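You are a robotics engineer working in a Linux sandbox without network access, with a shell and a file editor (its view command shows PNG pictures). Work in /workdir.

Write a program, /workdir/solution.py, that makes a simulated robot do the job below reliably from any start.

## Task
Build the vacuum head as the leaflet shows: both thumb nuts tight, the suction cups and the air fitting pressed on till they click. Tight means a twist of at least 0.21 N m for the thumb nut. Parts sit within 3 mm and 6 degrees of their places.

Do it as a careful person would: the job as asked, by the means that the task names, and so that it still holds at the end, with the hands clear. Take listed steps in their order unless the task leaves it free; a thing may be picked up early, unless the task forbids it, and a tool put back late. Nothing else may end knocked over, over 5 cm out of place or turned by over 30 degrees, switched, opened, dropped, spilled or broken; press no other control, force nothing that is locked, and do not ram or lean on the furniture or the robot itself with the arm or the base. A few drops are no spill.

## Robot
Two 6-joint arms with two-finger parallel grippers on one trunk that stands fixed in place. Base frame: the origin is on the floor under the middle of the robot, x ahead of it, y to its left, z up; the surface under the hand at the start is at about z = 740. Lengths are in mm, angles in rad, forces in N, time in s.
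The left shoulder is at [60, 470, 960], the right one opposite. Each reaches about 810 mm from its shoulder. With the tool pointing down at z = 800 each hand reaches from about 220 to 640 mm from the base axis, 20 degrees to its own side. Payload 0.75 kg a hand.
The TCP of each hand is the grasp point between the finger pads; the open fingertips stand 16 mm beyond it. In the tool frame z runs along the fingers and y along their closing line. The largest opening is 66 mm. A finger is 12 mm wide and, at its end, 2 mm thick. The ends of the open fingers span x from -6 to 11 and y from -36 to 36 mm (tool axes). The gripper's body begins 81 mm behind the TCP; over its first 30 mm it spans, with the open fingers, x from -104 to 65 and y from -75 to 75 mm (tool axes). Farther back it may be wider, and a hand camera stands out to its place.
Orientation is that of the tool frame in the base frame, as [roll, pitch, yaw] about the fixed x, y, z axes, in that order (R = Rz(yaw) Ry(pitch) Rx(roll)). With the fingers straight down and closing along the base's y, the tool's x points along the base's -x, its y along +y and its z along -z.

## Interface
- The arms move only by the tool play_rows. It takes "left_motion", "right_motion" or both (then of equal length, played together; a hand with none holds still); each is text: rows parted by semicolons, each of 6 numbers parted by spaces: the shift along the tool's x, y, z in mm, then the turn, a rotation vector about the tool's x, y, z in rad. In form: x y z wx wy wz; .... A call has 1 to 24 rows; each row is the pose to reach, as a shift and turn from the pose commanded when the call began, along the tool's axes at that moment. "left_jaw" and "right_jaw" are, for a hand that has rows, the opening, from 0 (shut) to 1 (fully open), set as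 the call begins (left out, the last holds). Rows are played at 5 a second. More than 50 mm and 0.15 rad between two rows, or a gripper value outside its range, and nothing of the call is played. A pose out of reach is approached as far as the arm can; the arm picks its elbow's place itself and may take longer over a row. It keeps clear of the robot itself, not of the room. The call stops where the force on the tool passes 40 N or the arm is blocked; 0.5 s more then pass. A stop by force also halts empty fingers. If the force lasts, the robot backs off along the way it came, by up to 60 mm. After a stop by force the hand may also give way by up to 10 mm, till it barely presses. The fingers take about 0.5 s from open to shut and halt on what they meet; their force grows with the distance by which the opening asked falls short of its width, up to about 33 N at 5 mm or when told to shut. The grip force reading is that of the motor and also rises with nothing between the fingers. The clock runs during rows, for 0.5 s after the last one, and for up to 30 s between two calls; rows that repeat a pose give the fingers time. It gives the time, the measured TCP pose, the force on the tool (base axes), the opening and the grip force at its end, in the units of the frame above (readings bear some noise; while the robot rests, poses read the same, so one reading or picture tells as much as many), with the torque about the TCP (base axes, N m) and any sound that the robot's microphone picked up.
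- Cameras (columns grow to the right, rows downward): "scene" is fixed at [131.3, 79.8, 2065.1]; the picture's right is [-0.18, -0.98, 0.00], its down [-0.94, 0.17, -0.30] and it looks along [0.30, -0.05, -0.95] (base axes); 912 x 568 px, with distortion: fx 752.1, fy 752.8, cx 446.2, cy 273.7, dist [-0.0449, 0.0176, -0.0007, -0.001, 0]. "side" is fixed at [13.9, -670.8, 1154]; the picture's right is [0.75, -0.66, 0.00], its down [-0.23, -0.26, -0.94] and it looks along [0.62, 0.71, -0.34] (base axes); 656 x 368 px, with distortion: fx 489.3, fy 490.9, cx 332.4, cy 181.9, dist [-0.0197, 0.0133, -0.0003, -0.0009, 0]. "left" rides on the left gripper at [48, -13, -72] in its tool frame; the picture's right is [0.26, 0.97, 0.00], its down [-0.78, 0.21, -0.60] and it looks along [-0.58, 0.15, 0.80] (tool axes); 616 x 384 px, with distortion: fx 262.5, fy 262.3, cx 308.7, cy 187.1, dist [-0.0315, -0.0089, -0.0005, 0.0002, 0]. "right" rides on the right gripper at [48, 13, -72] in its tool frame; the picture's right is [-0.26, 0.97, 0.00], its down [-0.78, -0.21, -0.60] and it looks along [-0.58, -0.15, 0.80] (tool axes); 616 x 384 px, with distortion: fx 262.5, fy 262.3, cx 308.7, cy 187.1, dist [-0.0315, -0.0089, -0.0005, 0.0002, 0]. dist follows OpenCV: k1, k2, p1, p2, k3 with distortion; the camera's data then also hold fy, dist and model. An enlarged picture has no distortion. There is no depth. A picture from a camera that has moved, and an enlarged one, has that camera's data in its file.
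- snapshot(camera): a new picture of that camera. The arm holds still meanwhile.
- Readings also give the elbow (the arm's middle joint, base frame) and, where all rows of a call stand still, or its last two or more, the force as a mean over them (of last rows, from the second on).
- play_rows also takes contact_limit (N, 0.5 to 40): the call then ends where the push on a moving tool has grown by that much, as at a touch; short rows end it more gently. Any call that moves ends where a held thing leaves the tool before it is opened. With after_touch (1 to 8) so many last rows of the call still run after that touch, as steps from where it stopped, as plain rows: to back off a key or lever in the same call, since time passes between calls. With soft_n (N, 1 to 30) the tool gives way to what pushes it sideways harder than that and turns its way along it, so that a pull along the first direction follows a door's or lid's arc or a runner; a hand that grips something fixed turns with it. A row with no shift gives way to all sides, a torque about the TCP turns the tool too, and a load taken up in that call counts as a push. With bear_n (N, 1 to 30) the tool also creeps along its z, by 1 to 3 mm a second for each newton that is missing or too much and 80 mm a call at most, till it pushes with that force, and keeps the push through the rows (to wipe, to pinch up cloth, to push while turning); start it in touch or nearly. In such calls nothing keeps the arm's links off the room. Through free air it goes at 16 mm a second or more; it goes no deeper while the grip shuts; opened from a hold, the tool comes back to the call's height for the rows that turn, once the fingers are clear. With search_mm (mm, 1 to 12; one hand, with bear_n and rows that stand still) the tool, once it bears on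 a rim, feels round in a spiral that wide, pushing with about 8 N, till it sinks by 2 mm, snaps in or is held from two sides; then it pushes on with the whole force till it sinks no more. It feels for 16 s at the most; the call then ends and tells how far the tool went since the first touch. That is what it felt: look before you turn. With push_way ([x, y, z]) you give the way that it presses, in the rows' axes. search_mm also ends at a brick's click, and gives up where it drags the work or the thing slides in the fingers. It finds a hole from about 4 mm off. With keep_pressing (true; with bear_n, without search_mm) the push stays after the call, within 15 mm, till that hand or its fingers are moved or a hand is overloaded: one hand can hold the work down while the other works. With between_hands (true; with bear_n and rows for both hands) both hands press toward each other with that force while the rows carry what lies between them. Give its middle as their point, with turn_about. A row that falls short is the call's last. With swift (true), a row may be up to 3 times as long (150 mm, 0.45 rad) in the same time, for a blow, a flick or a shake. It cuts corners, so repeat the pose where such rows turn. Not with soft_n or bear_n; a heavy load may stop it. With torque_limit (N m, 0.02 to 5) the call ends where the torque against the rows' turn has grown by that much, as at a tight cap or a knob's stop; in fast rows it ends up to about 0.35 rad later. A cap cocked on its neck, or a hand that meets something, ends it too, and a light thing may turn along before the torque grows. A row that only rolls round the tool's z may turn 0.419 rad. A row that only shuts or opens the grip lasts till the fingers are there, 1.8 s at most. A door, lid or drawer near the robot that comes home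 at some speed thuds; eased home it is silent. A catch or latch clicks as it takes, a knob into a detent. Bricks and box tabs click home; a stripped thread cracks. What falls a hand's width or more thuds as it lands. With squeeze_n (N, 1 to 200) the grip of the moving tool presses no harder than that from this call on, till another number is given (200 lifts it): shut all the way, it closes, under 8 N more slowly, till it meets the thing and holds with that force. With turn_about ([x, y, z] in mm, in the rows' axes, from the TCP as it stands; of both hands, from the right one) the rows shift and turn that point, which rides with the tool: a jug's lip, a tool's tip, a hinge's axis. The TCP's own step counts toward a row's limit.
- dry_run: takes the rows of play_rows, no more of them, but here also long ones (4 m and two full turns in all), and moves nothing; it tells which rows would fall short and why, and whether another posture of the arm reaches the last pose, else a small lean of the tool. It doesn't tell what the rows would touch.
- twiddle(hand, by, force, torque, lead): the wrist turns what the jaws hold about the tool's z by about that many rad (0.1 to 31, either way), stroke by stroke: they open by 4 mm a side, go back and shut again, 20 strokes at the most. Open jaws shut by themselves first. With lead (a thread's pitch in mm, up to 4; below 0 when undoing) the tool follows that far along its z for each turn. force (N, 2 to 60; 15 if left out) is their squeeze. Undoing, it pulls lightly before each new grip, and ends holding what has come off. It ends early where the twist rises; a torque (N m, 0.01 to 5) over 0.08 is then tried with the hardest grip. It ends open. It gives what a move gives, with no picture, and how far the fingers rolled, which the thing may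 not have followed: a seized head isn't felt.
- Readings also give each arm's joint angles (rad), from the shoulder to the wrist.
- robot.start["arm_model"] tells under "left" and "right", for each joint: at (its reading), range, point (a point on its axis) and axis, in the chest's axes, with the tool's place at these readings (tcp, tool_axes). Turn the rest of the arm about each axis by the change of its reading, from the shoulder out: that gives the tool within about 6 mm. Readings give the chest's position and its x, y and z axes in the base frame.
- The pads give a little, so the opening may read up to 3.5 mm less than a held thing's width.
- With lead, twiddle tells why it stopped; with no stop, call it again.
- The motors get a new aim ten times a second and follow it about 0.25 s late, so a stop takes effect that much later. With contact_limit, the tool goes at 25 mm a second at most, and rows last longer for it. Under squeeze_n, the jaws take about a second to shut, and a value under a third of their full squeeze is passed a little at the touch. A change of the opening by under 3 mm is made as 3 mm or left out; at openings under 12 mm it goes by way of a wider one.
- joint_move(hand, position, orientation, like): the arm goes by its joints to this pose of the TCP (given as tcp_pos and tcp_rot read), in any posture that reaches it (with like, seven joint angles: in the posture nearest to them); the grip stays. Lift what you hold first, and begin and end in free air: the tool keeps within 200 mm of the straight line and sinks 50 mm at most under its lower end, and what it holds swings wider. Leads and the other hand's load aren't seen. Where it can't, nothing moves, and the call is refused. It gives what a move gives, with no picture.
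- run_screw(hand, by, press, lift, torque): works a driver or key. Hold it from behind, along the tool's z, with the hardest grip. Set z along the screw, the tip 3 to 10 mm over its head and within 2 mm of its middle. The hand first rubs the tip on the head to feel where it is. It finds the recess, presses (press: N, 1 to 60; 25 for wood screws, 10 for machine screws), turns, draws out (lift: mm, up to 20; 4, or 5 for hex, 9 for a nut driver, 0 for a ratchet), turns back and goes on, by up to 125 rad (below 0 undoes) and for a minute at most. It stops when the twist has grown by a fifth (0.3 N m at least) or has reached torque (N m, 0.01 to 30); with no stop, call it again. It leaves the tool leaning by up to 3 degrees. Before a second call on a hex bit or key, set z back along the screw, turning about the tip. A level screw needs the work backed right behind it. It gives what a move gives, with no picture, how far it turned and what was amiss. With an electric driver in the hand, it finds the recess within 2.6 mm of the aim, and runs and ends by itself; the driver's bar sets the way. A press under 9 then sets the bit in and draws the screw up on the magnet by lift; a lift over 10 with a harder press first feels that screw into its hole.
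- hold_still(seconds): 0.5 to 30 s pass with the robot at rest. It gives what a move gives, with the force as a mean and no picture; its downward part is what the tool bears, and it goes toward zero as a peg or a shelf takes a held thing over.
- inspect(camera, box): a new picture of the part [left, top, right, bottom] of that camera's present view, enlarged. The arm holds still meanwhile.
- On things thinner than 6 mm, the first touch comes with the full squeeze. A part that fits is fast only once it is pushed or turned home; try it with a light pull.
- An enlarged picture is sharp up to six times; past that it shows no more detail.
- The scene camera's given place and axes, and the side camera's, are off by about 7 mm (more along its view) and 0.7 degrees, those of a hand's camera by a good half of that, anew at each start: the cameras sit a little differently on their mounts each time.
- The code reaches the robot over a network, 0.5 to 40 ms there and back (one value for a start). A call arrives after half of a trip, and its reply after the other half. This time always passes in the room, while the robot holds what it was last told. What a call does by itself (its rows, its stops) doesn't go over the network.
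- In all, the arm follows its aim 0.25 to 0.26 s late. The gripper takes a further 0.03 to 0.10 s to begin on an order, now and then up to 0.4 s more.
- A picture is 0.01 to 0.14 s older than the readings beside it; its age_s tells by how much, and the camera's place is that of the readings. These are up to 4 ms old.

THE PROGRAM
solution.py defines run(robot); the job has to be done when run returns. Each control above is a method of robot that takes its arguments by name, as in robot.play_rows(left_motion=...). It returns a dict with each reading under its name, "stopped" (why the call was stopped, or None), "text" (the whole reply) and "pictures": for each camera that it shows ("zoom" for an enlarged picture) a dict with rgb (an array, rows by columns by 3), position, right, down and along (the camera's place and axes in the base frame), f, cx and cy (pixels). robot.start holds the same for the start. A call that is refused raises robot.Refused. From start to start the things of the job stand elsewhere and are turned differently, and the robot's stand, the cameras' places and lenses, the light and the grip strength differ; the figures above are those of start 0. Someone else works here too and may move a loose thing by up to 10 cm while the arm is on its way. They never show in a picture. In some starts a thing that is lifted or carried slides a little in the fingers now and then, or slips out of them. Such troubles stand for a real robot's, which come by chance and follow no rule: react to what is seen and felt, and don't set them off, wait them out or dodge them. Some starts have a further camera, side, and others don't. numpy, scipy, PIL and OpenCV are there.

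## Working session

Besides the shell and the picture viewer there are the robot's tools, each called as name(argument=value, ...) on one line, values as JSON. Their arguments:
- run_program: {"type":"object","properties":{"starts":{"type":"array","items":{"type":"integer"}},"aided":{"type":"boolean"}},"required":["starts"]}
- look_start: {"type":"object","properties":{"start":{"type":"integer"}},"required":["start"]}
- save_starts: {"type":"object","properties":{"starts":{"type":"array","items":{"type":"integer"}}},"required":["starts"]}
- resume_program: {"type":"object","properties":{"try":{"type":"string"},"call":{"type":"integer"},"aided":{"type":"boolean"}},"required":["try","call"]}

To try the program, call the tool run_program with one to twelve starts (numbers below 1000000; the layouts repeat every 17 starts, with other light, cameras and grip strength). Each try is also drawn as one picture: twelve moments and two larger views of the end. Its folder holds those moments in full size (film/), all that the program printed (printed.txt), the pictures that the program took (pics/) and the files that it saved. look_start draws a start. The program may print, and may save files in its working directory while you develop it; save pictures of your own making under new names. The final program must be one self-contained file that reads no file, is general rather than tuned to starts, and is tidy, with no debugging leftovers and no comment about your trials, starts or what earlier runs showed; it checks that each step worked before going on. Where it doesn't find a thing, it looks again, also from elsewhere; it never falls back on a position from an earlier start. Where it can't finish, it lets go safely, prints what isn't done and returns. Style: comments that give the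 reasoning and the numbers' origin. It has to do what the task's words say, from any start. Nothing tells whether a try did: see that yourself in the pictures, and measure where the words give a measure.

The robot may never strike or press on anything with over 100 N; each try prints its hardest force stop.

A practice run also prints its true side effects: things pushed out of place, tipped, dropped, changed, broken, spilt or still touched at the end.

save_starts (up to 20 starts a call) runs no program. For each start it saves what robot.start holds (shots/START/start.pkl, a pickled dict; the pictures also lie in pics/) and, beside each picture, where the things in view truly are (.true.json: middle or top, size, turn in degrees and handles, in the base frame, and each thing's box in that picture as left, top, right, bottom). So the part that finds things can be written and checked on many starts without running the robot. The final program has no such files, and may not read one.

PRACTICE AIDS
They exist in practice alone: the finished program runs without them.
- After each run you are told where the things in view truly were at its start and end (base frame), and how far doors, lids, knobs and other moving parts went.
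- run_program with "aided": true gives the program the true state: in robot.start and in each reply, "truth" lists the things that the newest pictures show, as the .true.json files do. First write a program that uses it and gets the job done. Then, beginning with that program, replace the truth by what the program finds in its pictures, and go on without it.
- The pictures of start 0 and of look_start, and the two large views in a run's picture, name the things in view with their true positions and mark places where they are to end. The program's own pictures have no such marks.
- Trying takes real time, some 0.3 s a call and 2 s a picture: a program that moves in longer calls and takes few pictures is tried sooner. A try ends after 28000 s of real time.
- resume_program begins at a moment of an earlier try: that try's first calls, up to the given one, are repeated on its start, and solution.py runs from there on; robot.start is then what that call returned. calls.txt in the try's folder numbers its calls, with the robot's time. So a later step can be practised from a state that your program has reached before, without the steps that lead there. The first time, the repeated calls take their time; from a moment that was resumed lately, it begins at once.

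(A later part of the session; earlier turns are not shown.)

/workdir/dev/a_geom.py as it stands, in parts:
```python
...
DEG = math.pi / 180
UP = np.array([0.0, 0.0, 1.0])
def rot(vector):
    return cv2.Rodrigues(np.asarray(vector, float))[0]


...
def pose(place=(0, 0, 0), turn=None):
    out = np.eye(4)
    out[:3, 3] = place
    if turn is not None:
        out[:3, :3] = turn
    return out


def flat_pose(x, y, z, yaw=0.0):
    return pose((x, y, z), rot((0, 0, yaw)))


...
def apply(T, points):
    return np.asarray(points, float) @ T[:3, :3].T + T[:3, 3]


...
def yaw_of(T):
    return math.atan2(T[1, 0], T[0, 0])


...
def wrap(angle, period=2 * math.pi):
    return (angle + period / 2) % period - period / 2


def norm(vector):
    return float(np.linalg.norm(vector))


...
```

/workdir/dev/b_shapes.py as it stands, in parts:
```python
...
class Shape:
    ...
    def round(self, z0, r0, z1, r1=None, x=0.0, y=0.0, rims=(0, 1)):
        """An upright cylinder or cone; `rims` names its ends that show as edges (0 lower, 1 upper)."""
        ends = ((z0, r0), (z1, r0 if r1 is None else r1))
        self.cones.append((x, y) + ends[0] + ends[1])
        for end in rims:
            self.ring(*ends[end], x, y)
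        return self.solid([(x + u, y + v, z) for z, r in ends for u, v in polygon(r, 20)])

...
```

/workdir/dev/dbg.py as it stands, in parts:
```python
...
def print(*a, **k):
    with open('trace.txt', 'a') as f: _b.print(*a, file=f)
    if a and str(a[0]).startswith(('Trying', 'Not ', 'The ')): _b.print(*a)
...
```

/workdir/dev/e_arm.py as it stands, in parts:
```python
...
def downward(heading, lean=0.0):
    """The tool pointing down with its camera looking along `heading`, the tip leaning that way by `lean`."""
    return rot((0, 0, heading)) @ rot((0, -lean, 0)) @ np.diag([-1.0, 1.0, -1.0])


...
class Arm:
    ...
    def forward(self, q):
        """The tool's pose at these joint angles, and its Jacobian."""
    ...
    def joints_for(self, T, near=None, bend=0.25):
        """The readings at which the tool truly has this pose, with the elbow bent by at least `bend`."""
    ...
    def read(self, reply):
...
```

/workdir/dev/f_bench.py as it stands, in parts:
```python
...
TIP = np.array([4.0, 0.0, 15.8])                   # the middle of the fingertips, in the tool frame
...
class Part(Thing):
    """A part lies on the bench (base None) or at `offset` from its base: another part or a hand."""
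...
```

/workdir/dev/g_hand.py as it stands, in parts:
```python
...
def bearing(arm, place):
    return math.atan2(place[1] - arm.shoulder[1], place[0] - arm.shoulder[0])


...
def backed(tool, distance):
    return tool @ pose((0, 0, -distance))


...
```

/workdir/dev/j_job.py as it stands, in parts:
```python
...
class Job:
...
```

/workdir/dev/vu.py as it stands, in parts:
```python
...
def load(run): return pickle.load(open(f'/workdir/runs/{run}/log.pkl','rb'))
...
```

```bash
cd /workdir && dev/sum.sh 025; grep -n -B12 -A12 "slipped" runs/025_start8/trace.txt | cut -c1-220
```

```text
## runs/025_start10
 |bl 
   [Trying again: the left arm doesn't reach [335. -50. 772.]] 
   [Trying again: the left arm doesn't reach [334. -51. 772.]] 
   [Trying again: the left arm doesn't reach [335. -50. 771.]] 
   [Trying again: the left arm doesn't reach [334. -51. 772.]] 
   [Trying again: the left arm doesn't reach [336. -49. 773.]] 
   [Trying again: the left arm doesn't reach [335. -50. 772.]] 
   [Not finished: the block is not on] 
## runs/025_start12
 |bl D.-----.+...... |pl .+... |pl .+... |pl .+... |ke .--.+...
  |nu -s.+rrrrrrrRT0.39
  |nu .+rrrrrrrRT0.38 |cu .+(snap)p17. |cu .+(snap)p12. |cu .+(snap)p12. |fi .+(snap)p22.
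## runs/025_start16
 |bl PUTD-.+.... |pl .+... |pl .+... |pl .-.+... |ke 
   [Trying again: the keeper lies beyond reach] 
   [Trying again: the keeper lies beyond reach] 
   [Trying again: the keeper lies beyond reach] 
   [Trying again: the keeper lies beyond reach] 
   [Trying again: the keeper lies beyond reach] 
   [Trying again: the keeper lies beyond reach] 
   [Not finished: the keeper is not on] 
## runs/025_start5
 |bl PUTD.+.... |pl .+... |pl .+..... |pl .+... |ke .+..
  |nu .+rrrrrrrrRT0.41
  |nu -s.+rrrrrrrRT0.41 |cu .+(snap)p12. |cu .+(snap)p12. |cu .+(snap)p12. |fi .+(snap)p30.
## runs/025_start6
 |bl D.+.... |pl .+... |pl .+..... |pl .+... |ke 
   [Trying again: the left arm doesn't reach [628. 285. 789.]] 
   [Not finished: the left arm doesn't reach [628. 285. 789.]] 
## runs/025_start8
 |bl D
   [Trying again: the block slipped out of the fingers] -.+....... |pl .+... |pl .-s.+ |pl .+... |ke .+......
  |nu .+rrrrrrrrRT0.40
  |nu -s.+rrrrrrrRT0.43 |cu .+(snap)p17. |cu .+(snap)p17. |cu .+(snap)p12. |fi .-s.+(snap)p22.
4-  L3 l t=67 0.1s  corr [ 0.3 -0.6  0.9] [0.1 0.  0. ] fl1.0/709 ho0.9/99 pl0.9/42 
5-  L4 l t=69 0.2s  corr [ 0.1  0.  -0. ] [-0.1  0.1  0. ] fl0.9/809 ho0.9/101 pl0.9/49 
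6-   gripped flange by left w 21.6 lean 13
7-  L5 l t=73 0.1s  corr [-0.  -0.1  0.5] [-0.   0.1 -0. ] fl0.8/612 
8-   dragged to [360. -20.] -40
9-   find_again flange True [368. -20.] -45
10-  L6 l t=108 0.1s  corr [-0.5  0.6 -0.1] [ 0.  -0.2  0. ] fl1.0/529 ho0.9/263 nu0.9/48 cu1.0/62 cu1.0/55 cu1.0/57 pl0.8/39 pl0.8/36 pl0.8/32 fi0.7/17 
11-  L7 l t=117 0.1s  corr [-0.8  1.  -0.9] [ 0.1 -0.   0. ] bl1.0/374 ke1.0/137 
12-  L8 l t=118 0.1s  corr [ 0.  -0.   0.3] [ 0. -0.  0.] bl1.0/593 ke1.0/51 
13-   gripped block by left w 43.4 lean 8
14-  L9 l t=122 0.1s  corr [-0.   0.  -0.3] [0. 0. 0.] bl1.0/737 
15-  STOP stopped in row 7 (left hand): the held thing left the tool; the commanded pose is now the measured one
16:Trying again: the block slipped out of the fingers
17-   find_again block True [436. 264.] -105
18-  L10 l t=146 0.1s  corr [-0.1  0.3 -0.1] [-0.  0.  0.] bl1.0/377 ke1.0/138 
19-  L11 l t=148 0.1s  corr [ 0.1 -0.1  0.2] [ 0. -0. -0.] bl1.0/591 ke1.0/52 
20-   gripped block by left w 43.4 lean 8
21-  L12 l t=152 0.1s  corr [-0.  -0.   0.2] [ 0. -0. -0.] bl1.0/734 
22-   heading 0
23-  L13 l t=164 0.2s  corr [ 0.1 -0.6  2.4] [-0.1  0.2 -0.1] fl0.8/74 bl1.0/732 ho0.9/220 cu1.0/57 pl0.8/36 pl0.8/38 pl0.8/31 fi0.8/22 held [ 5.73 -0.07 26.08] [-7.7  -0.17]
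24-  L14 l t=165 0.2s  corr [ 0.  -0.  -1.1] [ 0.   0.1 -0. ] fl0.8/202 bl1.0/637 held [ 5.73  0.05 26.  ] [-7.75 -0.22]
25-  L15 l t=171 0.2s  corr [ 0.  -0.  -0.3] [-0.  0. -0.] fl0.9/221 bl1.0/631 held [ 5.72  0.05 26.  ] [-7.75 -0.22]
26-   hover: t 173 lift 49.6 (rim 46) err [-0.3  0.3  0. ] tilt 0.2 F [ 1.5 -2.4 -2.9] w 43.4
27-  L16 l t=176 0.2s  corr [-0.   0.  -0.4] [ 0.  0. -0.] fl0.8/219 bl1.0/635 held [ 5.72  0.05 25.99] [-7.75 -0.23]
28-   caught False: t 176 lift 47.3 (rim 46) err [-0.1 -0.4  0. ] tilt 0.2 F [-2.   3.  -1.5] w 43.4
```

```bash
cd /workdir && grep -n -A25 "== keeper" runs/025_start6/trace.txt | cut -c1-220; head -30 runs/025_start10/trace.txt | cut -c1-220; python3 - <<'P'
import json,glob
for s in range(17):
    t=json.load(open(glob.glob(f'/workdir/shots/{s}/pics/*scene*.true.json')[0]))
    if s==0: print(str(t)[:600])
    L=t if isinstance(t,list) else t.get('things',t)
    print(s,[(x['name'][:4],[round(v) for v in x['middle'][:2]],round(x.get('turn',x.get('turned',0)))) for x in L if x['name'][:4] in('flan','guid','keep','plun')])
P
```

```text
104:== keeper [ 0.  0. 36.] t=358
105-  L54 l t=375 0.1s  corr [-0.2  0.3  1. ] [-0.4 -0.8 -0.1] ke1.0/456 ho0.9/124 
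106-  L55 l t=376 0.1s  corr [0.1 0.  0.1] [ 0.1  0.1 -0. ] ke1.0/562 ho0.9/132 
107-   gripped keeper by left w 29.3 lean 24
108-  L56 l t=383 0.1s  corr [ 0.  -0.   0.1] [0. 0. 0.] ke1.0/606 ho0.9/74 
109-Trying again: the left arm doesn't reach [628. 285. 789.]
110-Not finished: the left arm doesn't reach [628. 285. 789.]
  L1 l t=27 0.2s  corr [-0.4 -1.4 -2.1] [ 0.7 -2.   0.3] fl1.0/404 bl0.6/12 ke1.0/173 ho1.0/20 nu0.9/36 
  L2 r t=49 0.2s  corr [ 0.3  0.2 -0. ] [-0.6  1.8  0.4] fl1.0/467 ke1.0/107 ho0.9/218 nu0.9/36 cu1.0/54 cu1.0/56 pl0.9/47 pl0.9/46 
== block [ 0.  0. 12.] t=49
  L3 l t=65 0.1s  corr [-0.   0.6 -0. ] [ 0.1 -0.   0.1] fl0.9/520 ke0.9/75 
  L4 l t=67 0.1s  corr [0.  0.  0.2] [-0. -0.  0.] fl0.9/585 ke1.0/14 
   gripped flange by left w 21.3 lean 9
  L5 l t=71 0.1s  corr [ 0.  -0.  -0.2] [ 0. -0. -0.] fl0.8/475 
Trying again: the left arm doesn't reach [335. -50. 772.]
  L6 l t=78 0.1s  corr [-0.  -0.1  0.2] [ 0.1 -0.  -0. ] fl0.9/520 ke0.9/71 
  L7 l t=79 0.1s  corr [ 0.   0.3 -0.6] [0. 0. 0.] fl0.9/541 ke0.9/14 
   gripped flange by left w 21.3 lean 8
  L8 l t=83 0.1s  corr [ 0. -0. -0.] [-0.  0. -0.] fl0.8/458 
Trying again: the left arm doesn't reach [334. -51. 772.]
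  L9 l t=90 0.1s  corr [-0.3 -0.2  0.4] [ 0.1  0.  -0. ] fl0.9/539 ke0.9/70 
  L10 l t=92 0.1s  corr [0.  0.3 0.1] [0. 0. 0.] fl0.9/588 ke0.9/18 
   gripped flange by left w 21.3 lean 8
  L11 l t=97 0.1s  corr [ 0.1 -0.1  0.1] [-0.1 -0.1 -0. ] fl0.8/467 
Trying again: the left arm doesn't reach [335. -50. 771.]
  L12 l t=104 0.1s  corr [-0.3 -0.3  0.3] [-0. -0. -0.] fl0.9/531 ke0.9/71 
  L13 l t=106 0.1s  corr [0.2 0.2 0.1] [-0.1 -0.   0. ] fl0.9/555 ke1.0/22 
   gripped flange by left w 21.3 lean 8
  L14 l t=110 0.1s  corr [-0.   0.1 -0.9] [ 0.1  0.1 -0. ] fl0.9/492 
Trying again: the left arm doesn't reach [334. -51. 772.]
  L15 l t=117 0.1s  corr [-0.2 -0.3  0.3] [ 0. -0. -0.] fl0.9/532 ke0.9/72 
  L16 l t=118 0.1s  corr [0.1 0.1 0.2] [-0.  -0.1  0. ] fl0.9/575 ke0.9/17 
   gripped flange by left w 21.3 lean 8
  L17 l t=123 0.1s  corr [ 0.1  0.1 -0.1] [-0.  0.  0.] fl0.8/494 
Trying again: the left arm doesn't reach [336. -49. 773.]
  L18 l t=130 0.1s  corr [-0.4 -0.3  0.2] [ 0.  -0.  -0.1] fl0.9/556 ke0.9/66 
  L19 l t=132 0.1s  corr [ 0.1  0.3 -0.3] [-0.  0.  0.] fl0.9/562 ke0.9/18 
{'time_s': 0.0, 'things': [{'name': 'flange plate', 'centre': [465.0, 10.0, 769.0], 'size': [192.0, 112.0, 58.0], 'yaw': -55.0, 'tilt': 0, 'foot_top_z': [740.0, 798.0], 'box': [392, 261, 487, 338]}, {'name': 'guide block', 'centre': [480.0, 269.0, 752.0], 'size': [188.0, 44.0, 24.0], 'yaw': -81.0, 'tilt': 0, 'foot_top_z': [740.0, 764.0], 'box': [240, 292, 351, 351]}, {'name': 'keeper plate', 'centre': [614.0, 247.0, 745.0], 'size': [188.0, 30.0, 10.0], 'yaw': -125.0, 'tilt': 0, 'foot_top_z': [740.0, 750.0], 'box': [250, 223, 349, 280]}, {'name': 'brass plunger', 'centre': [623.0, -196.0, 773.0Traceback (most recent call last):
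  File "<stdin>", line 6, in <module>
KeyError: 'middle'
```

```bash
cd /workdir && python3 - <<'P'
import json,glob,math
for s in range(17):
    t=json.load(open(glob.glob(f'/workdir/shots/{s}/pics/*scene*.true.json')[0]))['things']
    k=[x for x in t if x['name'][:4]=='keep']
    d=lambda x: round(math.hypot(x['centre'][0]-60,abs(x['centre'][1])-470))
    print(s,[(x['name'][:4],[round(v) for v in x['centre'][:2]],round(x['yaw']),d(x)) for x in t if x['name'][:4] in('flan','guid','keep','air ')], [x['name'] for x in t if x['name'][:4] not in('flan','guid','keep','air ','bras','suct','thum','plun')])
P
grep -n "ke[01]" runs/025_start16/trace.txt | head -5 | cut -c1-200; grep -n -A8 "== keeper" runs/025_start16/trace.txt | cut -c1-200
```

```text
0 [('flan', [465, 10], -55, 613), ('guid', [480, 269], -81, 466), ('keep', [614, 247], -125, 597), ('air ', [606, -321], -98, 566)] []
1 [('flan', [552, 6], -107, 676), ('guid', [403, 205], -102, 433), ('keep', [592, 239], -65, 580), ('air ', [623, -321], -90, 582)] []
2 [('flan', [529, 30], -56, 643), ('guid', [389, 291], -98, 375), ('keep', [566, 254], -60, 550), ('air ', [608, -366], -75, 558)] []
3 [('flan', [527, 24], -85, 646), ('guid', [433, 260], -53, 428), ('keep', [601, 280], -92, 573), ('air ', [572, -360], -91, 524)] []
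4 [('flan', [532, 2], -85, 665), ('guid', [405, 240], -94, 415), ('keep', [590, 261], -78, 570), ('air ', [579, -263], -107, 559)] []
5 [('flan', [538, -1], -71, 670), ('guid', [378, 250], -46, 387), ('keep', [546, 237], -120, 539), ('air ', [599, -330], -84, 557)] []
6 [('flan', [535, -4], -92, 665), ('guid', [464, 208], -53, 482), ('keep', [627, 276], -88, 599), ('air ', [585, -283], -86, 557)] []
7 [('flan', [484, 28], -65, 612), ('guid', [474, 267], -74, 461), ('keep', [558, 310], -88, 523), ('air ', [602, -326], -79, 561)] ['leaflet']
8 [('flan', [524, 21], -79, 646), ('guid', [436, 267], -107, 427), ('keep', [573, 271], -115, 550), ('air ', [636, -324], -86, 594)] []
9 [('flan', [544, -6], -112, 670), ('guid', [455, 308], -94, 427), ('keep', [556, 297], -98, 525), ('air ', [637, -327], -75, 594)] []
10 [('flan', [526, 13], -123, 653), ('guid', [400, 288], -84, 386), ('keep', [654, 251], -110, 633), ('air ', [602, -368], -77, 552)] []
11 [('flan', [525, 26], -64, 643), ('guid', [393, 284], -106, 381), ('keep', [563, 282], -89, 537), ('air ', [618, -290], -75, 586)] []
12 [('flan', [492, 12], -79, 630), ('guid', [464, 246], -80, 462), ('keep', [570, 230], -77, 564), ('air ', [581, -323], -91, 541)] []
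13 [('flan', [520, -3], -97, 656), ('guid', [418, 215], -103, 440), ('keep', [515, 284], -104, 492), ('air ', [592, -343], -117, 547)] []
14 [('flan', [519, -13], -72, 648), ('guid', [484, 277], -95, 466), ('keep', [595, 223], -61, 589), ('air ', [607, -304], -78, 572)] []
15 [('flan', [502, -35], -73, 620), ('guid', [404, 184], -114, 447), ('keep', [552, 238], -112, 544), ('air ', [592, -363], -80, 543)] []
16 [('flan', [474, -13], -76, 617), ('guid', [494, 239], -106, 492), ('keep', [670, 207], -98, 664), ('air ', [588, -298], -83, 555)] []
1:  L1 l t=29 0.2s  corr [0.3 0.3 0.2] [-0.2  0.4  0.3] fl0.9/392 bl1.0/306 ke1.0/75 ho0.9/224 pl0.8/28 pl0.9/31 pl0.9/30 fi0.8/11 
2:  L2 r t=50 0.2s  corr [ 3.  -0.5 -1. ] [-2.3 -1.2  1.2] fl1.0/456 bl1.0/106 ke1.0/169 ho0.9/215 nu0.9/60 cu1.0/56 cu1.0/57 pl0.9/47 fi0.9/41 
4:  L3 r t=54 0.1s  corr [-0.3 -0.   0.2] [ 0.   0.1 -0.1] fl0.9/392 bl1.0/250 ke1.0/145 ho0.9/33 nu0.9/113 
11:  L8 r t=85 0.1s  corr [-0.4  0.6 -0.4] [-0.  -0.2  0.1] fl0.9/570 ke1.0/230 ho0.9/62 
12:  L9 r t=86 0.1s  corr [-0.   0.   0.3] [0. 0. 0.] fl0.9/778 ke1.0/92 
118:== keeper [ 0.  0. 36.] t=416
119-Trying again: the keeper lies beyond reach
120-Trying again: the keeper lies beyond reach
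121-Trying again: the keeper lies beyond reach
122-Trying again: the keeper lies beyond reach
123-Trying again: the keeper lies beyond reach
124-Trying again: the keeper lies beyond reach
125-Not finished: the keeper is not on
```

View /workdir/runs/025_start16/film.png

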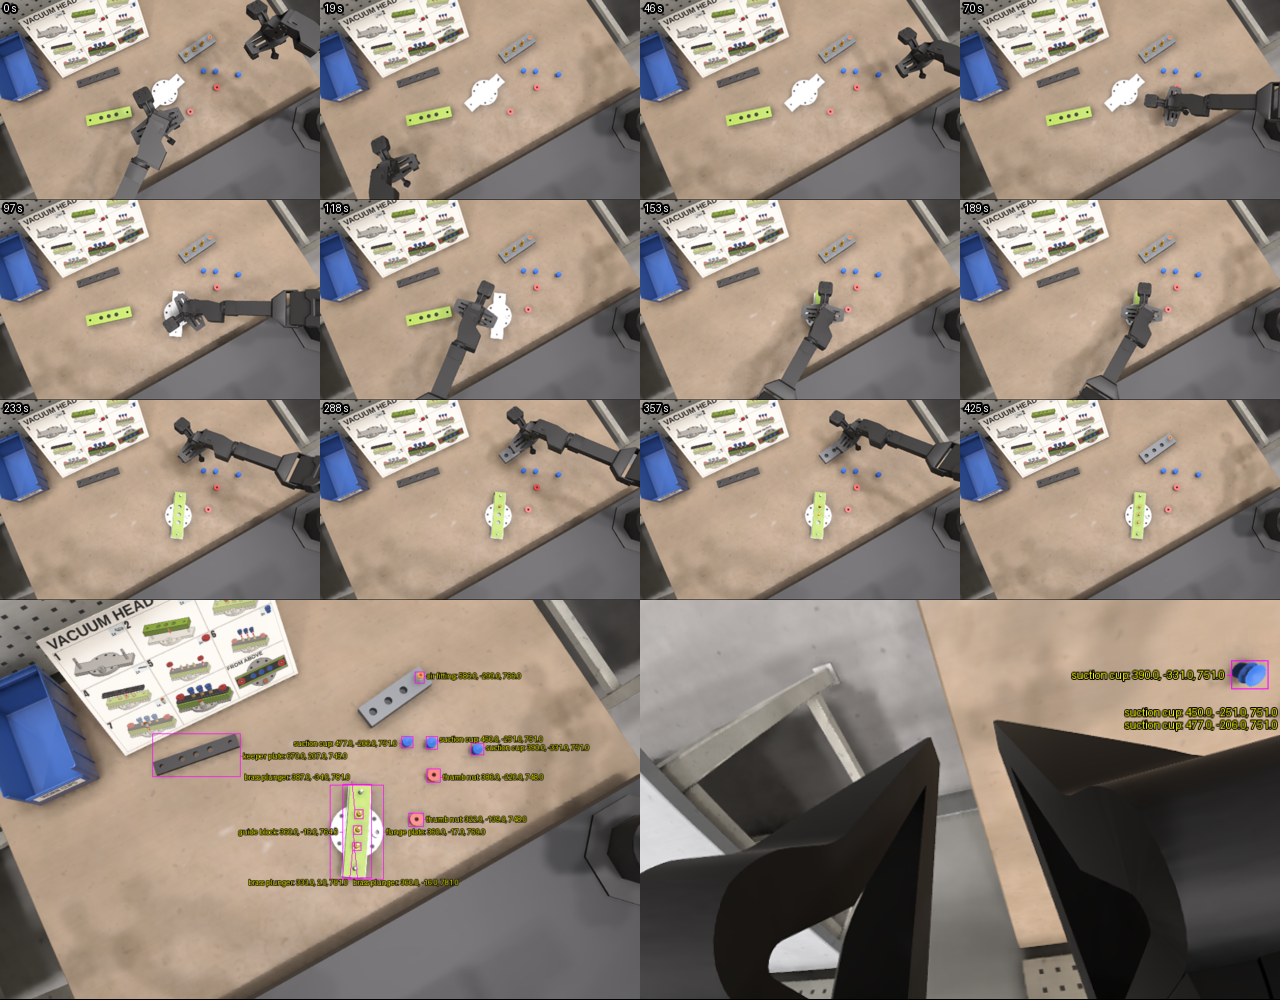

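```bash
cd /workdir && cat > dev/t21.py <<'P'
import pickle,sys,json,glob
exec(''.join(open('/workdir/dev/'+f).read() for f in 'a_geom.py b_shapes.py c_fit.py d_find.py e_arm.py f_bench.py g_hand.py h_site.py i_fit.py j_job.py'.split()))
np.set_printoptions(precision=2,suppress=True,linewidth=200)
class R: pass
def job(s):
    r=R(); r.start=pickle.load(open(f'/workdir/shots/{s}/start.pkl','rb')); return Job(r)
if __name__=='__main__':
    j=job(16); A=j.left.arm
    print(A.limits, A.points, A.home_pose)
    p=Part('keeper',flat_pose(670,207,740,-98*DEG))
    radial=bearing(A,p.place); heading=radial+wrap(yaw_of(p.pose)+math.pi/2-radial,math.pi); ahead=rot((0,0,heading))[:,0]
    for lean in range(20,70,5):
        turn=downward(heading,lean*DEG); T=pose(p.place+ahead*35+UP*6-turn@TIP,turn)
        print(lean, norm(apply(T,(0,0,-200))-A.shoulder), A.joints_for(T,bend=0.1), A.joints_for(backed(T,50),bend=.1))
    for s in range(37):
        for f in glob.glob(f'/workdir/shots/{s}/pics/*.true.json'):
            for x in json.load(open(f))['things']:
                if x['name'][:4] not in('flan','guid','keep','air ','bras','suct','thum','plun'): print(s,x)
P
python3 dev/t21.py | cut -c1-250 | head -50
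```

```text
[[-3.05  3.05]
 [-1.82  1.22]
 [ 0.03  3.11]
 [-3.05  3.05]
 [-1.83  2.2 ]
 [-3.05  3.05]] [[  60.   469.9  912. ]
 [  60.   469.9  960. ]
 [ 164.6  329.1 1210.6]
 [ 283.8  168.7 1202.8]
 [ 343.3   88.5 1198.9]
 [ 341.9   90.5 1094.2]] [[ -1.     0.01  -0.01 340.7 ]
 [  0.     1.     0.02  92.3 ]
 [  0.01   0.02  -1.   999.2 ]
 [  0.     0.     0.     1.  ]]
20 630.5815921374524 None None
25 613.9176463709847 None None
30 598.0801283580985 None [ 0.45  1.02  0.85 -0.22  0.78  0.43]
35 583.2616225972495 None [ 0.46  0.96  1.02 -0.32  0.6   0.54]
40 569.6586232081953 [ 0.45  1.11  0.89 -0.42  0.51  0.62] [ 0.47  0.92  1.15 -0.5   0.45  0.72]
45 557.4671991769641 [ 0.46  1.08  1.   -0.66  0.37  0.85] [ 0.48  0.89  1.26 -0.82  0.33  1.03]
50 546.877402382005 [ 0.47  1.07  1.08 -1.06  0.29  1.25] [ 0.49  0.88  1.35 -1.33  0.28  1.55]
55 538.0665354803808 None None
60 531.1916229393609 None None
65 526.3816773451307 None None
7 {'name': 'leaflet', 'centre': [752.0, 102.0, 873.0], 'size': [420.0, 193.0, 265.0], 'yaw': -95.0, 'tilt': 0, 'foot_top_z': [740.0, 1005.0], 'box': [38, 86, 276, 287]}
7 {'name': 'leaflet', 'centre': [752.0, 102.0, 873.0], 'size': [420.0, 193.0, 265.0], 'yaw': -95.0, 'tilt': 0, 'foot_top_z': [740.0, 1005.0], 'box': [147, -27, 493, 210]}
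7 {'name': 'leaflet', 'centre': [752.0, 102.0, 873.0], 'size': [420.0, 193.0, 265.0], 'yaw': -95.0, 'tilt': 0, 'foot_top_z': [740.0, 1005.0], 'box': [413, 202, 571, 378]}
7 {'name': 'leaflet', 'centre': [752.0, 102.0, 873.0], 'size': [420.0, 193.0, 265.0], 'yaw': -95.0, 'tilt': 0, 'foot_top_z': [740.0, 1005.0], 'box': [61, 215, 382, 414]}
24 {'name': 'leaflet', 'centre': [752.0, 102.0, 873.0], 'size': [420.0, 193.0, 265.0], 'yaw': -95.0, 'tilt': 0, 'foot_top_z': [740.0, 1005.0], 'box': [249, 57, 428, 215]}
24 {'name': 'leaflet', 'centre': [752.0, 102.0, 873.0], 'size': [420.0, 193.0, 265.0], 'yaw': -95.0, 'tilt': 0, 'foot_top_z': [740.0, 1005.0], 'box': [162, -28, 499, 156]}
24 {'name': 'leaflet', 'centre': [752.0, 102.0, 873.0], 'size': [420.0, 193.0, 265.0], 'yaw': -95.0, 'tilt': 0, 'foot_top_z': [740.0, 1005.0], 'box': [523, 113, 645, 305]}
24 {'name': 'leaflet', 'centre': [752.0, 102.0, 873.0], 'size': [420.0, 193.0, 265.0], 'yaw': -95.0, 'tilt': 0, 'foot_top_z': [740.0, 1005.0], 'box': [44, 213, 370, 414]}
31 {'name': 'leaflet', 'centre': [766.0, -118.0, 873.0], 'size': [420.0, 193.0, 265.0], 'yaw': -93.0, 'tilt': 0, 'foot_top_z': [740.0, 1005.0], 'box': [102, 77, 272, 240]}
31 {'name': 'leaflet', 'centre': [766.0, -118.0, 873.0], 'size': [420.0, 193.0, 265.0], 'yaw': -93.0, 'tilt': 0, 'foot_top_z': [740.0, 1005.0], 'box': [405, 29, 665, 223]}
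31 {'name': 'leaflet', 'centre': [766.0, -118.0, 873.0], 'size': [420.0, 193.0, 265.0], 'yaw': -93.0, 'tilt': 0, 'foot_top_z': [740.0, 1005.0], 'box': [389, 181, 647, 413]}
31 {'name': 'leaflet', 'centre': [766.0, -118.0, 873.0], 'size': [420.0, 193.0, 265.0], 'yaw': -93.0, 'tilt': 0, 'foot_top_z': [740.0, 1005.0], 'box': [6, 216, 291, 414]}
```

```bash
cd /workdir && for r in 025_start12 024_start7 024_start4; do f=runs/$r/trace.txt; [ -f $f ] || f=runs/$r/printed.txt; echo $r; sed -n '/== block/,/== plunger/p' $f | grep -E "hover|caught|seen|lower|heading" | cut -c1-150; done; sed -n '/== keeper/,/== nut/p' runs/025_start12/trace.txt | grep -E "hover|caught|seen|lower|heading" | cut -c1-150
```

```text
025_start12
   heading 0
   hover: t 139 lift 50.5 (rim 46) err [-0.6  0.2  0.1] tilt 0.7 F [-2.7  3.8 -2.1] w 43.4
   seen: t 147 lift 41.0 (rim 46) err [-0.3  0.8 -0. ] tilt 2.0 F [-2.4  5.3 -0.7] w 43.4
   caught False: t 147 lift 41.0 (rim 46) err [-0.3  0.8 -0. ] tilt 2.0 F [-2.4  5.3 -0.7] w 43.4
   hover: t 155 lift 49.5 (rim 46) err [ 0.9  1.2 -0. ] tilt 0.4 F [-2.2  3.2 -1.4] w 43.4
   caught False: t 160 lift 47.0 (rim 46) err [-1.8  1.6 -0.3] tilt 1.0 F [-3.6  4.4  0.1] w 43.4
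   hover: t 171 lift 48.8 (rim 46) err [-2.  -0.3  0.1] tilt 0.6 F [-3.   2.3 -2.1] w 43.4
   caught False: t 176 lift 47.0 (rim 46) err [-2.2  0.8  0.2] tilt 1.0 F [-1.7  4.   1.2] w 43.4
   hover: t 181 lift 49.2 (rim 46) err [ 0.3 -1.5  0. ] tilt 0.5 F [-0.2  0.2 -1.5] w 43.4
   caught False: t 187 lift 45.6 (rim 46) err [-0.7 -0.8 -0.2] tilt 0.1 F [0.  0.3 0.8] w 43.4
   hover: t 197 lift 47.4 (rim 46) err [ 1.9 -1.  -0.2] tilt 0.2 F [ 2. -2. -4.] w 43.4
   caught False: t 201 lift 46.4 (rim 46) err [2.9 1.2 0.4] tilt 0.4 F [-1.4  1.3  3.4] w 43.4
   hover: t 205 lift 49.0 (rim 46) err [ 0.1  1.8 -0.1] tilt 0.2 F [ 1.7 -0.6 -1.6] w 43.4
   seen: t 212 lift 41.0 (rim 46) err [-0.4  1.   0.1] tilt 0.3 F [1.1 1.2 0.1] w 43.4
   caught True: t 212 lift 41.0 (rim 46) err [-0.4  1.   0.1] tilt 0.3 F [1.1 1.2 0.1] w 43.4
   seen: t 220 lift 29.6 (rim 46) err [ 0.3 -0.8 -0. ] tilt 0.3 F [-0.8  1.2 -1.5] w 43.4
   seen: t 231 lift 17.5 (rim 46) err [ 0.2 -0.5 -0.2] tilt 0.5 F [-0.8 -0.3 -0.9] w 43.4
   seen: t 238 lift 6.2 (rim 46) err [ 1.  -0.4 -0.2] tilt 1.2 F [-1.3  2.1 -2. ] w 43.4
   seen: t 245 lift 1.4 (rim 46) err [ 1.4 -0.1 -0.1] tilt 1.8 F [-2.6  2.9  2.9] w 43.4
   seen: t 246 lift 2.9 (rim 46) err [-0.2  0.   0.4] tilt 0.6 F [-2.6  4.1 -2.5] w 43.4
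   seen: t 254 lift 0.5 (rim 46) err [-0.4  0.1  0.1] tilt 0.7 F [-1.3  3.6  3.4] w 43.4
   lower: t 254 lift 0.5 (rim 46) err [-0.4  0.1  0.1] tilt 0.7 F [-1.3  3.6  3.4] w 43.4
024_start7
   heading 0
   hover: t 134 lift 48.5 (rim 46) err [-0.3 -0.4 -0.2] tilt 0.4 F [-1.4  3.4 -1.8] w 43.7
   caught False: t 140 lift 46.5 (rim 46) err [-1.3  2.2 -0.2] tilt 0.3 F [ 0.1 -1.3  3.3] w 43.7
   hover: t 153 lift 48.6 (rim 46) err [-1.   0.1 -0. ] tilt 0.4 F [ 2.7 -5.8 -2.3] w 43.7
   caught False: t 155 lift 48.1 (rim 46) err [-0.4  0.4 -0.3] tilt 0.3 F [ 0.3 -0.8 -1.6] w 43.7
   hover: t 164 lift 48.8 (rim 46) err [-1.1  0.2 -0.1] tilt 0.1 F [ 2.9 -5.  -3.2] w 43.7
   caught False: t 168 lift 46.9 (rim 46) err [-1.6  1.1  0. ] tilt 0.3 F [-0.2 -0.8  1.5] w 43.7
   hover: t 172 lift 50.5 (rim 46) err [ 0.1 -1.7  0.1] tilt 0.2 F [-0.9  1.8 -1.5] w 43.7
   seen: t 183 lift 44.4 (rim 46) err [ 0.3 -1.2 -0. ] tilt 0.5 F [-1.8 -0.6 -1.6] w 43.7
   caught False: t 183 lift 44.4 (rim 46) err [ 0.3 -1.2 -0. ] tilt 0.5 F [-1.8 -0.6 -1.6] w 43.7
   hover: t 188 lift 49.2 (rim 46) err [1.5 0.2 0.1] tilt 0.2 F [ 1.4 -1.4 -0.6] w 43.7
   seen: t 194 lift 40.5 (rim 46) err [0.6 0.4 0.1] tilt 0.1 F [1.4 1.4 0.3] w 43.7
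   caught True: t 194 lift 40.5 (rim 46) err [0.6 0.4 0.1] tilt 0.1 F [1.4 1.4 0.3] w 43.7
   seen: t 201 lift 28.4 (rim 46) err [ 0.4 -0.9 -0.1] tilt 0.2 F [-1.7  1.5 -1.1] w 43.7
   seen: t 208 lift 17.0 (rim 46) err [ 0.3 -0.9 -0.1] tilt 0.4 F [-1.5  1.4 -0.8] w 43.7
   seen: t 221 lift 5.9 (rim 46) err [ 0.3  0.4 -0.2] tilt 0.2 F [ 1.2 -2.2 -1.2] w 43.7
   seen: t 226 lift 0.4 (rim 46) err [ 0.  -0.3  0.1] tilt 0.1 F [-0.2  1.7  0. ] w 43.7
   lower: t 226 lift 0.4 (rim 46) err [ 0.  -0.3  0.1] tilt 0.1 F [-0.2  1.7  0. ] w 43.7
024_start4
   heading 0
   hover: t 257 lift 49.5 (rim 46) err [ 0.2 -0.3 -0.1] tilt 0.3 F [-0.5  0.1 -1.3] w 43.8
   caught False: t 263 lift 45.5 (rim 46) err [ 0.2  1.  -0.1] tilt 0.1 F [-1.8  2.2  5. ] w 43.8
   hover: t 270 lift 50.3 (rim 46) err [-0.2  0.   0.2] tilt 0.1 F [-0.8  1.4 -1. ] w 43.8
   seen: t 274 lift 41.3 (rim 46) err [-0.2  0.5  0.4] tilt 0.2 F [-0.4  0.  -0.8] w 43.8
   caught True: t 274 lift 41.3 (rim 46) err [-0.2  0.5  0.4] tilt 0.2 F [-0.4  0.  -0.8] w 43.8
   seen: t 279 lift 30.2 (rim 46) err [-0.   0.3  0.1] tilt 0.4 F [-1.2  2.2  0. ] w 43.8
   seen: t 285 lift 17.7 (rim 46) err [ 0.3 -0.4 -0.1] tilt 1.1 F [-2.7  3.7 -1.3] w 43.8
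   seen: t 294 lift 5.2 (rim 46) err [-0.1  0.1 -0. ] tilt 0.9 F [-1.1  2.2 -1.3] w 43.8
   seen: t 297 lift 2.4 (rim 46) err [-0.  -0.2 -0.2] tilt 1.3 F [-3.9  6.   3.4] w 43.8
   seen: t 298 lift 1.7 (rim 46) err [ 0.3 -1.  -0.2] tilt 0.5 F [ 3.5 -5.7 -1.8] w 43.8
   seen: t 303 lift 1.8 (rim 46) err [-0.3  0.3  0.4] tilt 0.8 F [-1.8  1.5  1.9] w 43.8
   seen: t 304 lift 6.0 (rim 46) err [-0.5  0.3  0.3] tilt 0.2 F [-3.8  4.6 -2.2] w 43.8
   seen: t 311 lift 0.5 (rim 46) err [-0.4  0.1 -0.2] tilt 0.4 F [-1.3  3.8  2.7] w 43.8
   lower: t 311 lift 0.5 (rim 46) err [-0.4  0.1 -0.2] tilt 0.4 F [-1.3  3.8  2.7] w 43.8
   heading 0
   hover: t 484 lift 29.8 (rim 26) err [-1.4 -0.7 -0. ] tilt 2.2 F [-3.4  5.4 -0.7] w 29.4
   seen: t 492 lift 22.9 (rim 26) err [-0.4  1.1  0.1] tilt 1.7 F [ 0.7  0.3 -0.5] w 29.4
   caught False: t 492 lift 22.9 (rim 26) err [-0.4  1.1  0.1] tilt 1.7 F [ 0.7  0.3 -0.5] w 29.4
   hover: t 504 lift 30.0 (rim 26) err [-0.4 -0.1 -0. ] tilt 0.3 F [ 0.6 -2.  -2.2] w 29.4
   caught False: t 507 lift 28.8 (rim 26) err [-0.4  1.1  0.1] tilt 0.0 F [-0.1 -0.1  0.2] w 29.4
   hover: t 518 lift 31.2 (rim 26) err [-1.9 -0.8 -0.1] tilt 0.2 F [-0.5  0.5 -1.3] w 29.4
   seen: t 526 lift 17.0 (rim 26) err [-0.7 -0.4  0. ] tilt 0.9 F [-2.1  2.9 -0.2] w 29.4
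   caught True: t 526 lift 17.0 (rim 26) err [-0.7 -0.4  0. ] tilt 0.9 F [-2.1  2.9 -0.2] w 29.4
   seen: t 532 lift 5.7 (rim 26) err [ 0.4 -0.9 -0.1] tilt 1.5 F [-3.4  3.4 -0.7] w 29.4
   seen: t 534 lift 2.4 (rim 26) err [ 0.6 -0.7  0.2] tilt 0.0 F [ 2.7 -5.4 -1.7] w 29.4
   seen: t 540 lift 0.3 (rim 26) err [ 0.2  0.8 -0.1] tilt 0.2 F [ 0.5 -1.3  2.9] w 29.4
   lower: t 540 lift 0.3 (rim 26) err [ 0.2  0.8 -0.1] tilt 0.2 F [ 0.5 -1.3  2.9] w 29.4
```

```bash
cd /workdir && cat > dev/t22.py <<'P'
from t21 import *
run,t0,t1=sys.argv[1],float(sys.argv[2]),float(sys.argv[3])
L=pickle.load(open(f'/workdir/runs/{run}/log.pkl','rb')); j=job(int(run.split('start')[1])%17)
ref=None
for e in L:
    if t0<=e['t']<=t1:
        A=j.left.arm if e['side']=='left' else j.right.arm
        p=apply(A.forward(e['q'])[0],(5,0,26))
        if ref is None: ref=p; q0=e['q']
        print('%.1f %s'%(e['t'],e['what'][:2]),(p-ref).round(1),'q',((e['q']-q0)*1000).round().astype(int),'aim-q',((e['aim']-e['q'])*1000).round().astype(int),'way',e['way'].round().astype(int),'sl',(e['slack'][[0,1,4]]*1000).round().astype(int).ravel())
P
cd dev; python3 t22.py 025_start12 149 177
```

```text
149.0 to [0. 0. 0.] q [0 0 0 0 0 0] aim-q [  0 -48 -11  -1  -4  -1] way [ 1 -1  1 -1 -1  1] sl [ -2   5 -29  11  -5   1]
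150.1 fr [ 0.4  0.8 -4.5] q [ -2  -1  18   0 -24   1] aim-q [ -7 -40 -22  -3   5   2] way [-1 -1  1 -1 -1  1] sl [ -2   5 -29  11  -1   1]
151.0 fr [ 1.7  3.2 -4.4] q [ -5  -1  18  -1 -17   1] aim-q [ -5 -40 -27  -3  -2   2] way [-1 -1  0 -1 -1  1] sl [ -2   5 -29  11  -1   1]
151.7 fr [ 3.3  2.4 -3. ] q [ -6  -2  15  -6 -18   2] aim-q [  4 -39 -24   2  -9   2] way [ 1 -1  0 -1 -1  1] sl [ -1   5 -29  11  -3   1]
152.4 fr [ 3.  -0.5 -2.1] q [ -3  -1  11  -4 -24   2] aim-q [  5 -17 -24   0  -3   1] way [ 1  1  0 -1 -1  1] sl [ -1   5 -28  11  -2   1]
153.1 fr [ 2.4 -0.5 -4.2] q [ -2   6   6  -6 -19   4] aim-q [  3 -18 -22   2  -1  -1] way [ 1  1  0 -1  1  1] sl [ -1   5 -29  11  -2   1]
153.8 fr [ 2.5 -0.8 -3.9] q [ -2   6   4  -6 -19   4] aim-q [  3 -15 -26   2   5  -1] way [ 1  1  0 -1  1  1] sl [ -1   5 -28  11   0   2]
154.6 fr [ 1.4  0.3 -4.7] q [  0   8   3  -7 -11   6] aim-q [  1 -16 -26   3   1  -2] way [ 1  1  0 -1  1  1] sl [ -1   5 -27  11  -1   2]
155.3 fr [ 0.9 -0.  -5.8] q [ 0 11 -1 -4 -8  4] aim-q [ -6 -19 -24   0  -2  -1] way [-1  1  0 -1  1  1] sl [ -1   5 -28  11  -1   1]
156.0 to [ 1.2  0.1 -5.9] q [-2 11  0 -2 -9  2] aim-q [ -7 -14 -28  -2  -1  -6] way [-1  1  0 -1  1 -1] sl [ -1   5 -28  11  -1   1]
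156.7 to [ 1.7  0.1 -6.2] q [-2 13 -3 -2 -7  2] aim-q [ -7 -15 -25  -2  -3  -5] way [-1  1  0 -1  1 -1] sl [ -1   5 -28  11  -1   1]
157.5 to [ 1.9  1.2 -8.1] q [-4 19 -8 -1 -1  1] aim-q [ -5 -16 -23  -3  -4  -4] way [-1  1  0 -1  1 -1] sl [ -1   5 -28  11  -1   1]
158.2 to [ 2.5  0.4 -8.7] q [ -3  24 -15  -2   2   2] aim-q [ -5 -20 -20  -2  -7  -5] way [-1  1  0 -1 -1 -1] sl [ -1   5 -28  11  -1   1]
158.9 to [ 2.5  0.4 -8.7] q [ -4  24 -15  -2   2   2] aim-q [ -5 -15 -27  -2   2  -8] way [-1  1  0 -1  1 -1] sl [ -1   5 -28  11  -1   1]
159.6 to [ 3.  -0.4 -8.9] q [ -3  31 -28  -2  11   1] aim-q [  3 -19 -15  -2  -6  -7] way [ 1  1  0 -1  1 -1] sl [ -1   5 -28  11  -1   1]
160.3 to [ 3.1 -0.6 -8.6] q [ -3  32 -31  -3  14   1] aim-q [  4 -11 -25  -1   4  -8] way [ 1  1  0 -1  1 -1] sl [ -1   5 -28  11  -1   1]
161.8 to [ 1.9 -0.7  0.8] q [-2  3 -7 -2  2 -3] aim-q [  3 -50  -7   2  -4  -3] way [ 1 -1  1  1 -1 -1] sl [ -1   5 -28  11  -1   1]
162.9 fr [ 2.7 -1.4  0. ] q [-4  2 -3  2 -8 -6] aim-q [ -7 -39 -11  -2  -5  -2] way [-1 -1  1  1 -1 -1] sl [ -1   5 -28  11  -2   2]
163.7 fr [ 3.9 -0.6 -0.4] q [-7  3 -3  3 -8 -8] aim-q [ -5 -12 -22  -4   2   0] way [-1  1  0  1  1 -1] sl [ -1   5 -26  11  -1   2]
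164.4 fr [ 4.3  0.9 -3.1] q [-7  7 -3 -2 -7 -8] aim-q [ -5 -11 -23   2   2   0] way [-1  1  0  1  1 -1] sl [ -1   5 -25  11  -1   2]
165.1 fr [ 2.5  2.7 -6.4] q [-7 13 -4  1  1 -9] aim-q [  5 -16 -21  -2  -6  10] way [1 1 0 1 1 1] sl [ -1   5 -26  11  -3   2]
165.8 fr [ 2.1  1.  -6. ] q [-4 13 -3 -1 -5 -3] aim-q [  2 -16 -23   1  -5   5] way [ 1  1  0  1 -1  1] sl [ -1   5 -26  11  -3   2]
166.7 fr [ 1.4  1.2 -6.6] q [-4 14 -5  1 -1 -2] aim-q [ -6 -17 -21  -2  -9   4] way [-1  1  0  1 -1  1] sl [ -1   5 -26  11  -4   2]
167.4 fr [ 1.9  0.5 -6.2] q [-4 15 -6  1 -3 -2] aim-q [ -8 -17 -21  -1  -8  -5] way [-1  1  0  1 -1 -1] sl [ -2   5 -26  11  -5   2]
168.2 fr [ 3.2  0.4 -6.3] q [ -6  17 -10   1  -3  -3] aim-q [ -7 -20 -19  -1  -9  -7] way [-1  1  0  1 -1 -1] sl [ -2   5 -28  11  -6   2]
168.9 fr [ 3.2  0.4 -6.3] q [ -6  17 -10   1  -3  -3] aim-q [ -7 -20 -22  -1  -2  -9] way [-1  1  0  1  1 -1] sl [ -2   5 -28  11  -5   2]
169.6 fr [ 3.3  0.4 -6.3] q [ -6  17 -10   1  -3  -3] aim-q [ -7 -20 -23  -1   0 -10] way [-1  1  0  1  1 -1] sl [ -2   5 -28  11  -4   2]
170.3 fr [ 3.3  0.4 -6.3] q [ -6  17 -10   1  -3  -3] aim-q [ -7 -20 -22  -1   1 -11] way [-1  1  0  1  1 -1] sl [ -2   5 -28  11  -3   2]
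171.2 fr [ 3.3  1.2 -6.4] q [ -6  17 -10   1   0  -9] aim-q [ -6 -20 -23  -1   0  -6] way [-1  1  0  1  1 -1] sl [ -2   5 -28  11  -3   2]
171.9 to [ 4.7 -0.3 -6.2] q [ -7  19 -15   0  -4 -14] aim-q [  3 -17 -17   0  -3  -1] way [ 1  1  0  1 -1 -1] sl [ -2   5 -28  11  -3   2]
172.7 to [ 3.1  0.6 -8. ] q [ -7  22 -14   5   0 -14] aim-q [  5 -15 -23  -6   2   8] way [1 1 0 1 1 1] sl [ -2   5 -28  11  -3   2]
173.4 to [ 3.1  1.  -8.9] q [ -7  23 -14   2   1 -12] aim-q [  4 -16 -22  -3   2   4] way [1 1 0 1 1 1] sl [ -2   5 -28  11  -3   2]
174.1 to [ 3.3  1.1 -9. ] q [ -7  24 -14   1   1 -12] aim-q [  3 -15 -22  -2   1   6] way [1 1 0 1 1 1] sl [ -2   5 -28  11  -3   2]
174.9 to [ 3.5  0.7 -9. ] q [ -7  23 -14   2  -2 -12] aim-q [  4 -12 -23  -2   4   7] way [1 1 0 1 1 1] sl [ -2   5 -28  11  -3   2]
175.6 to [ 3.5  0.3 -8.6] q [ -6  28 -25   1  10 -11] aim-q [  3 -15 -11  -1  -7   6] way [1 1 0 1 1 1] sl [ -2   5 -28  11  -3   2]
```

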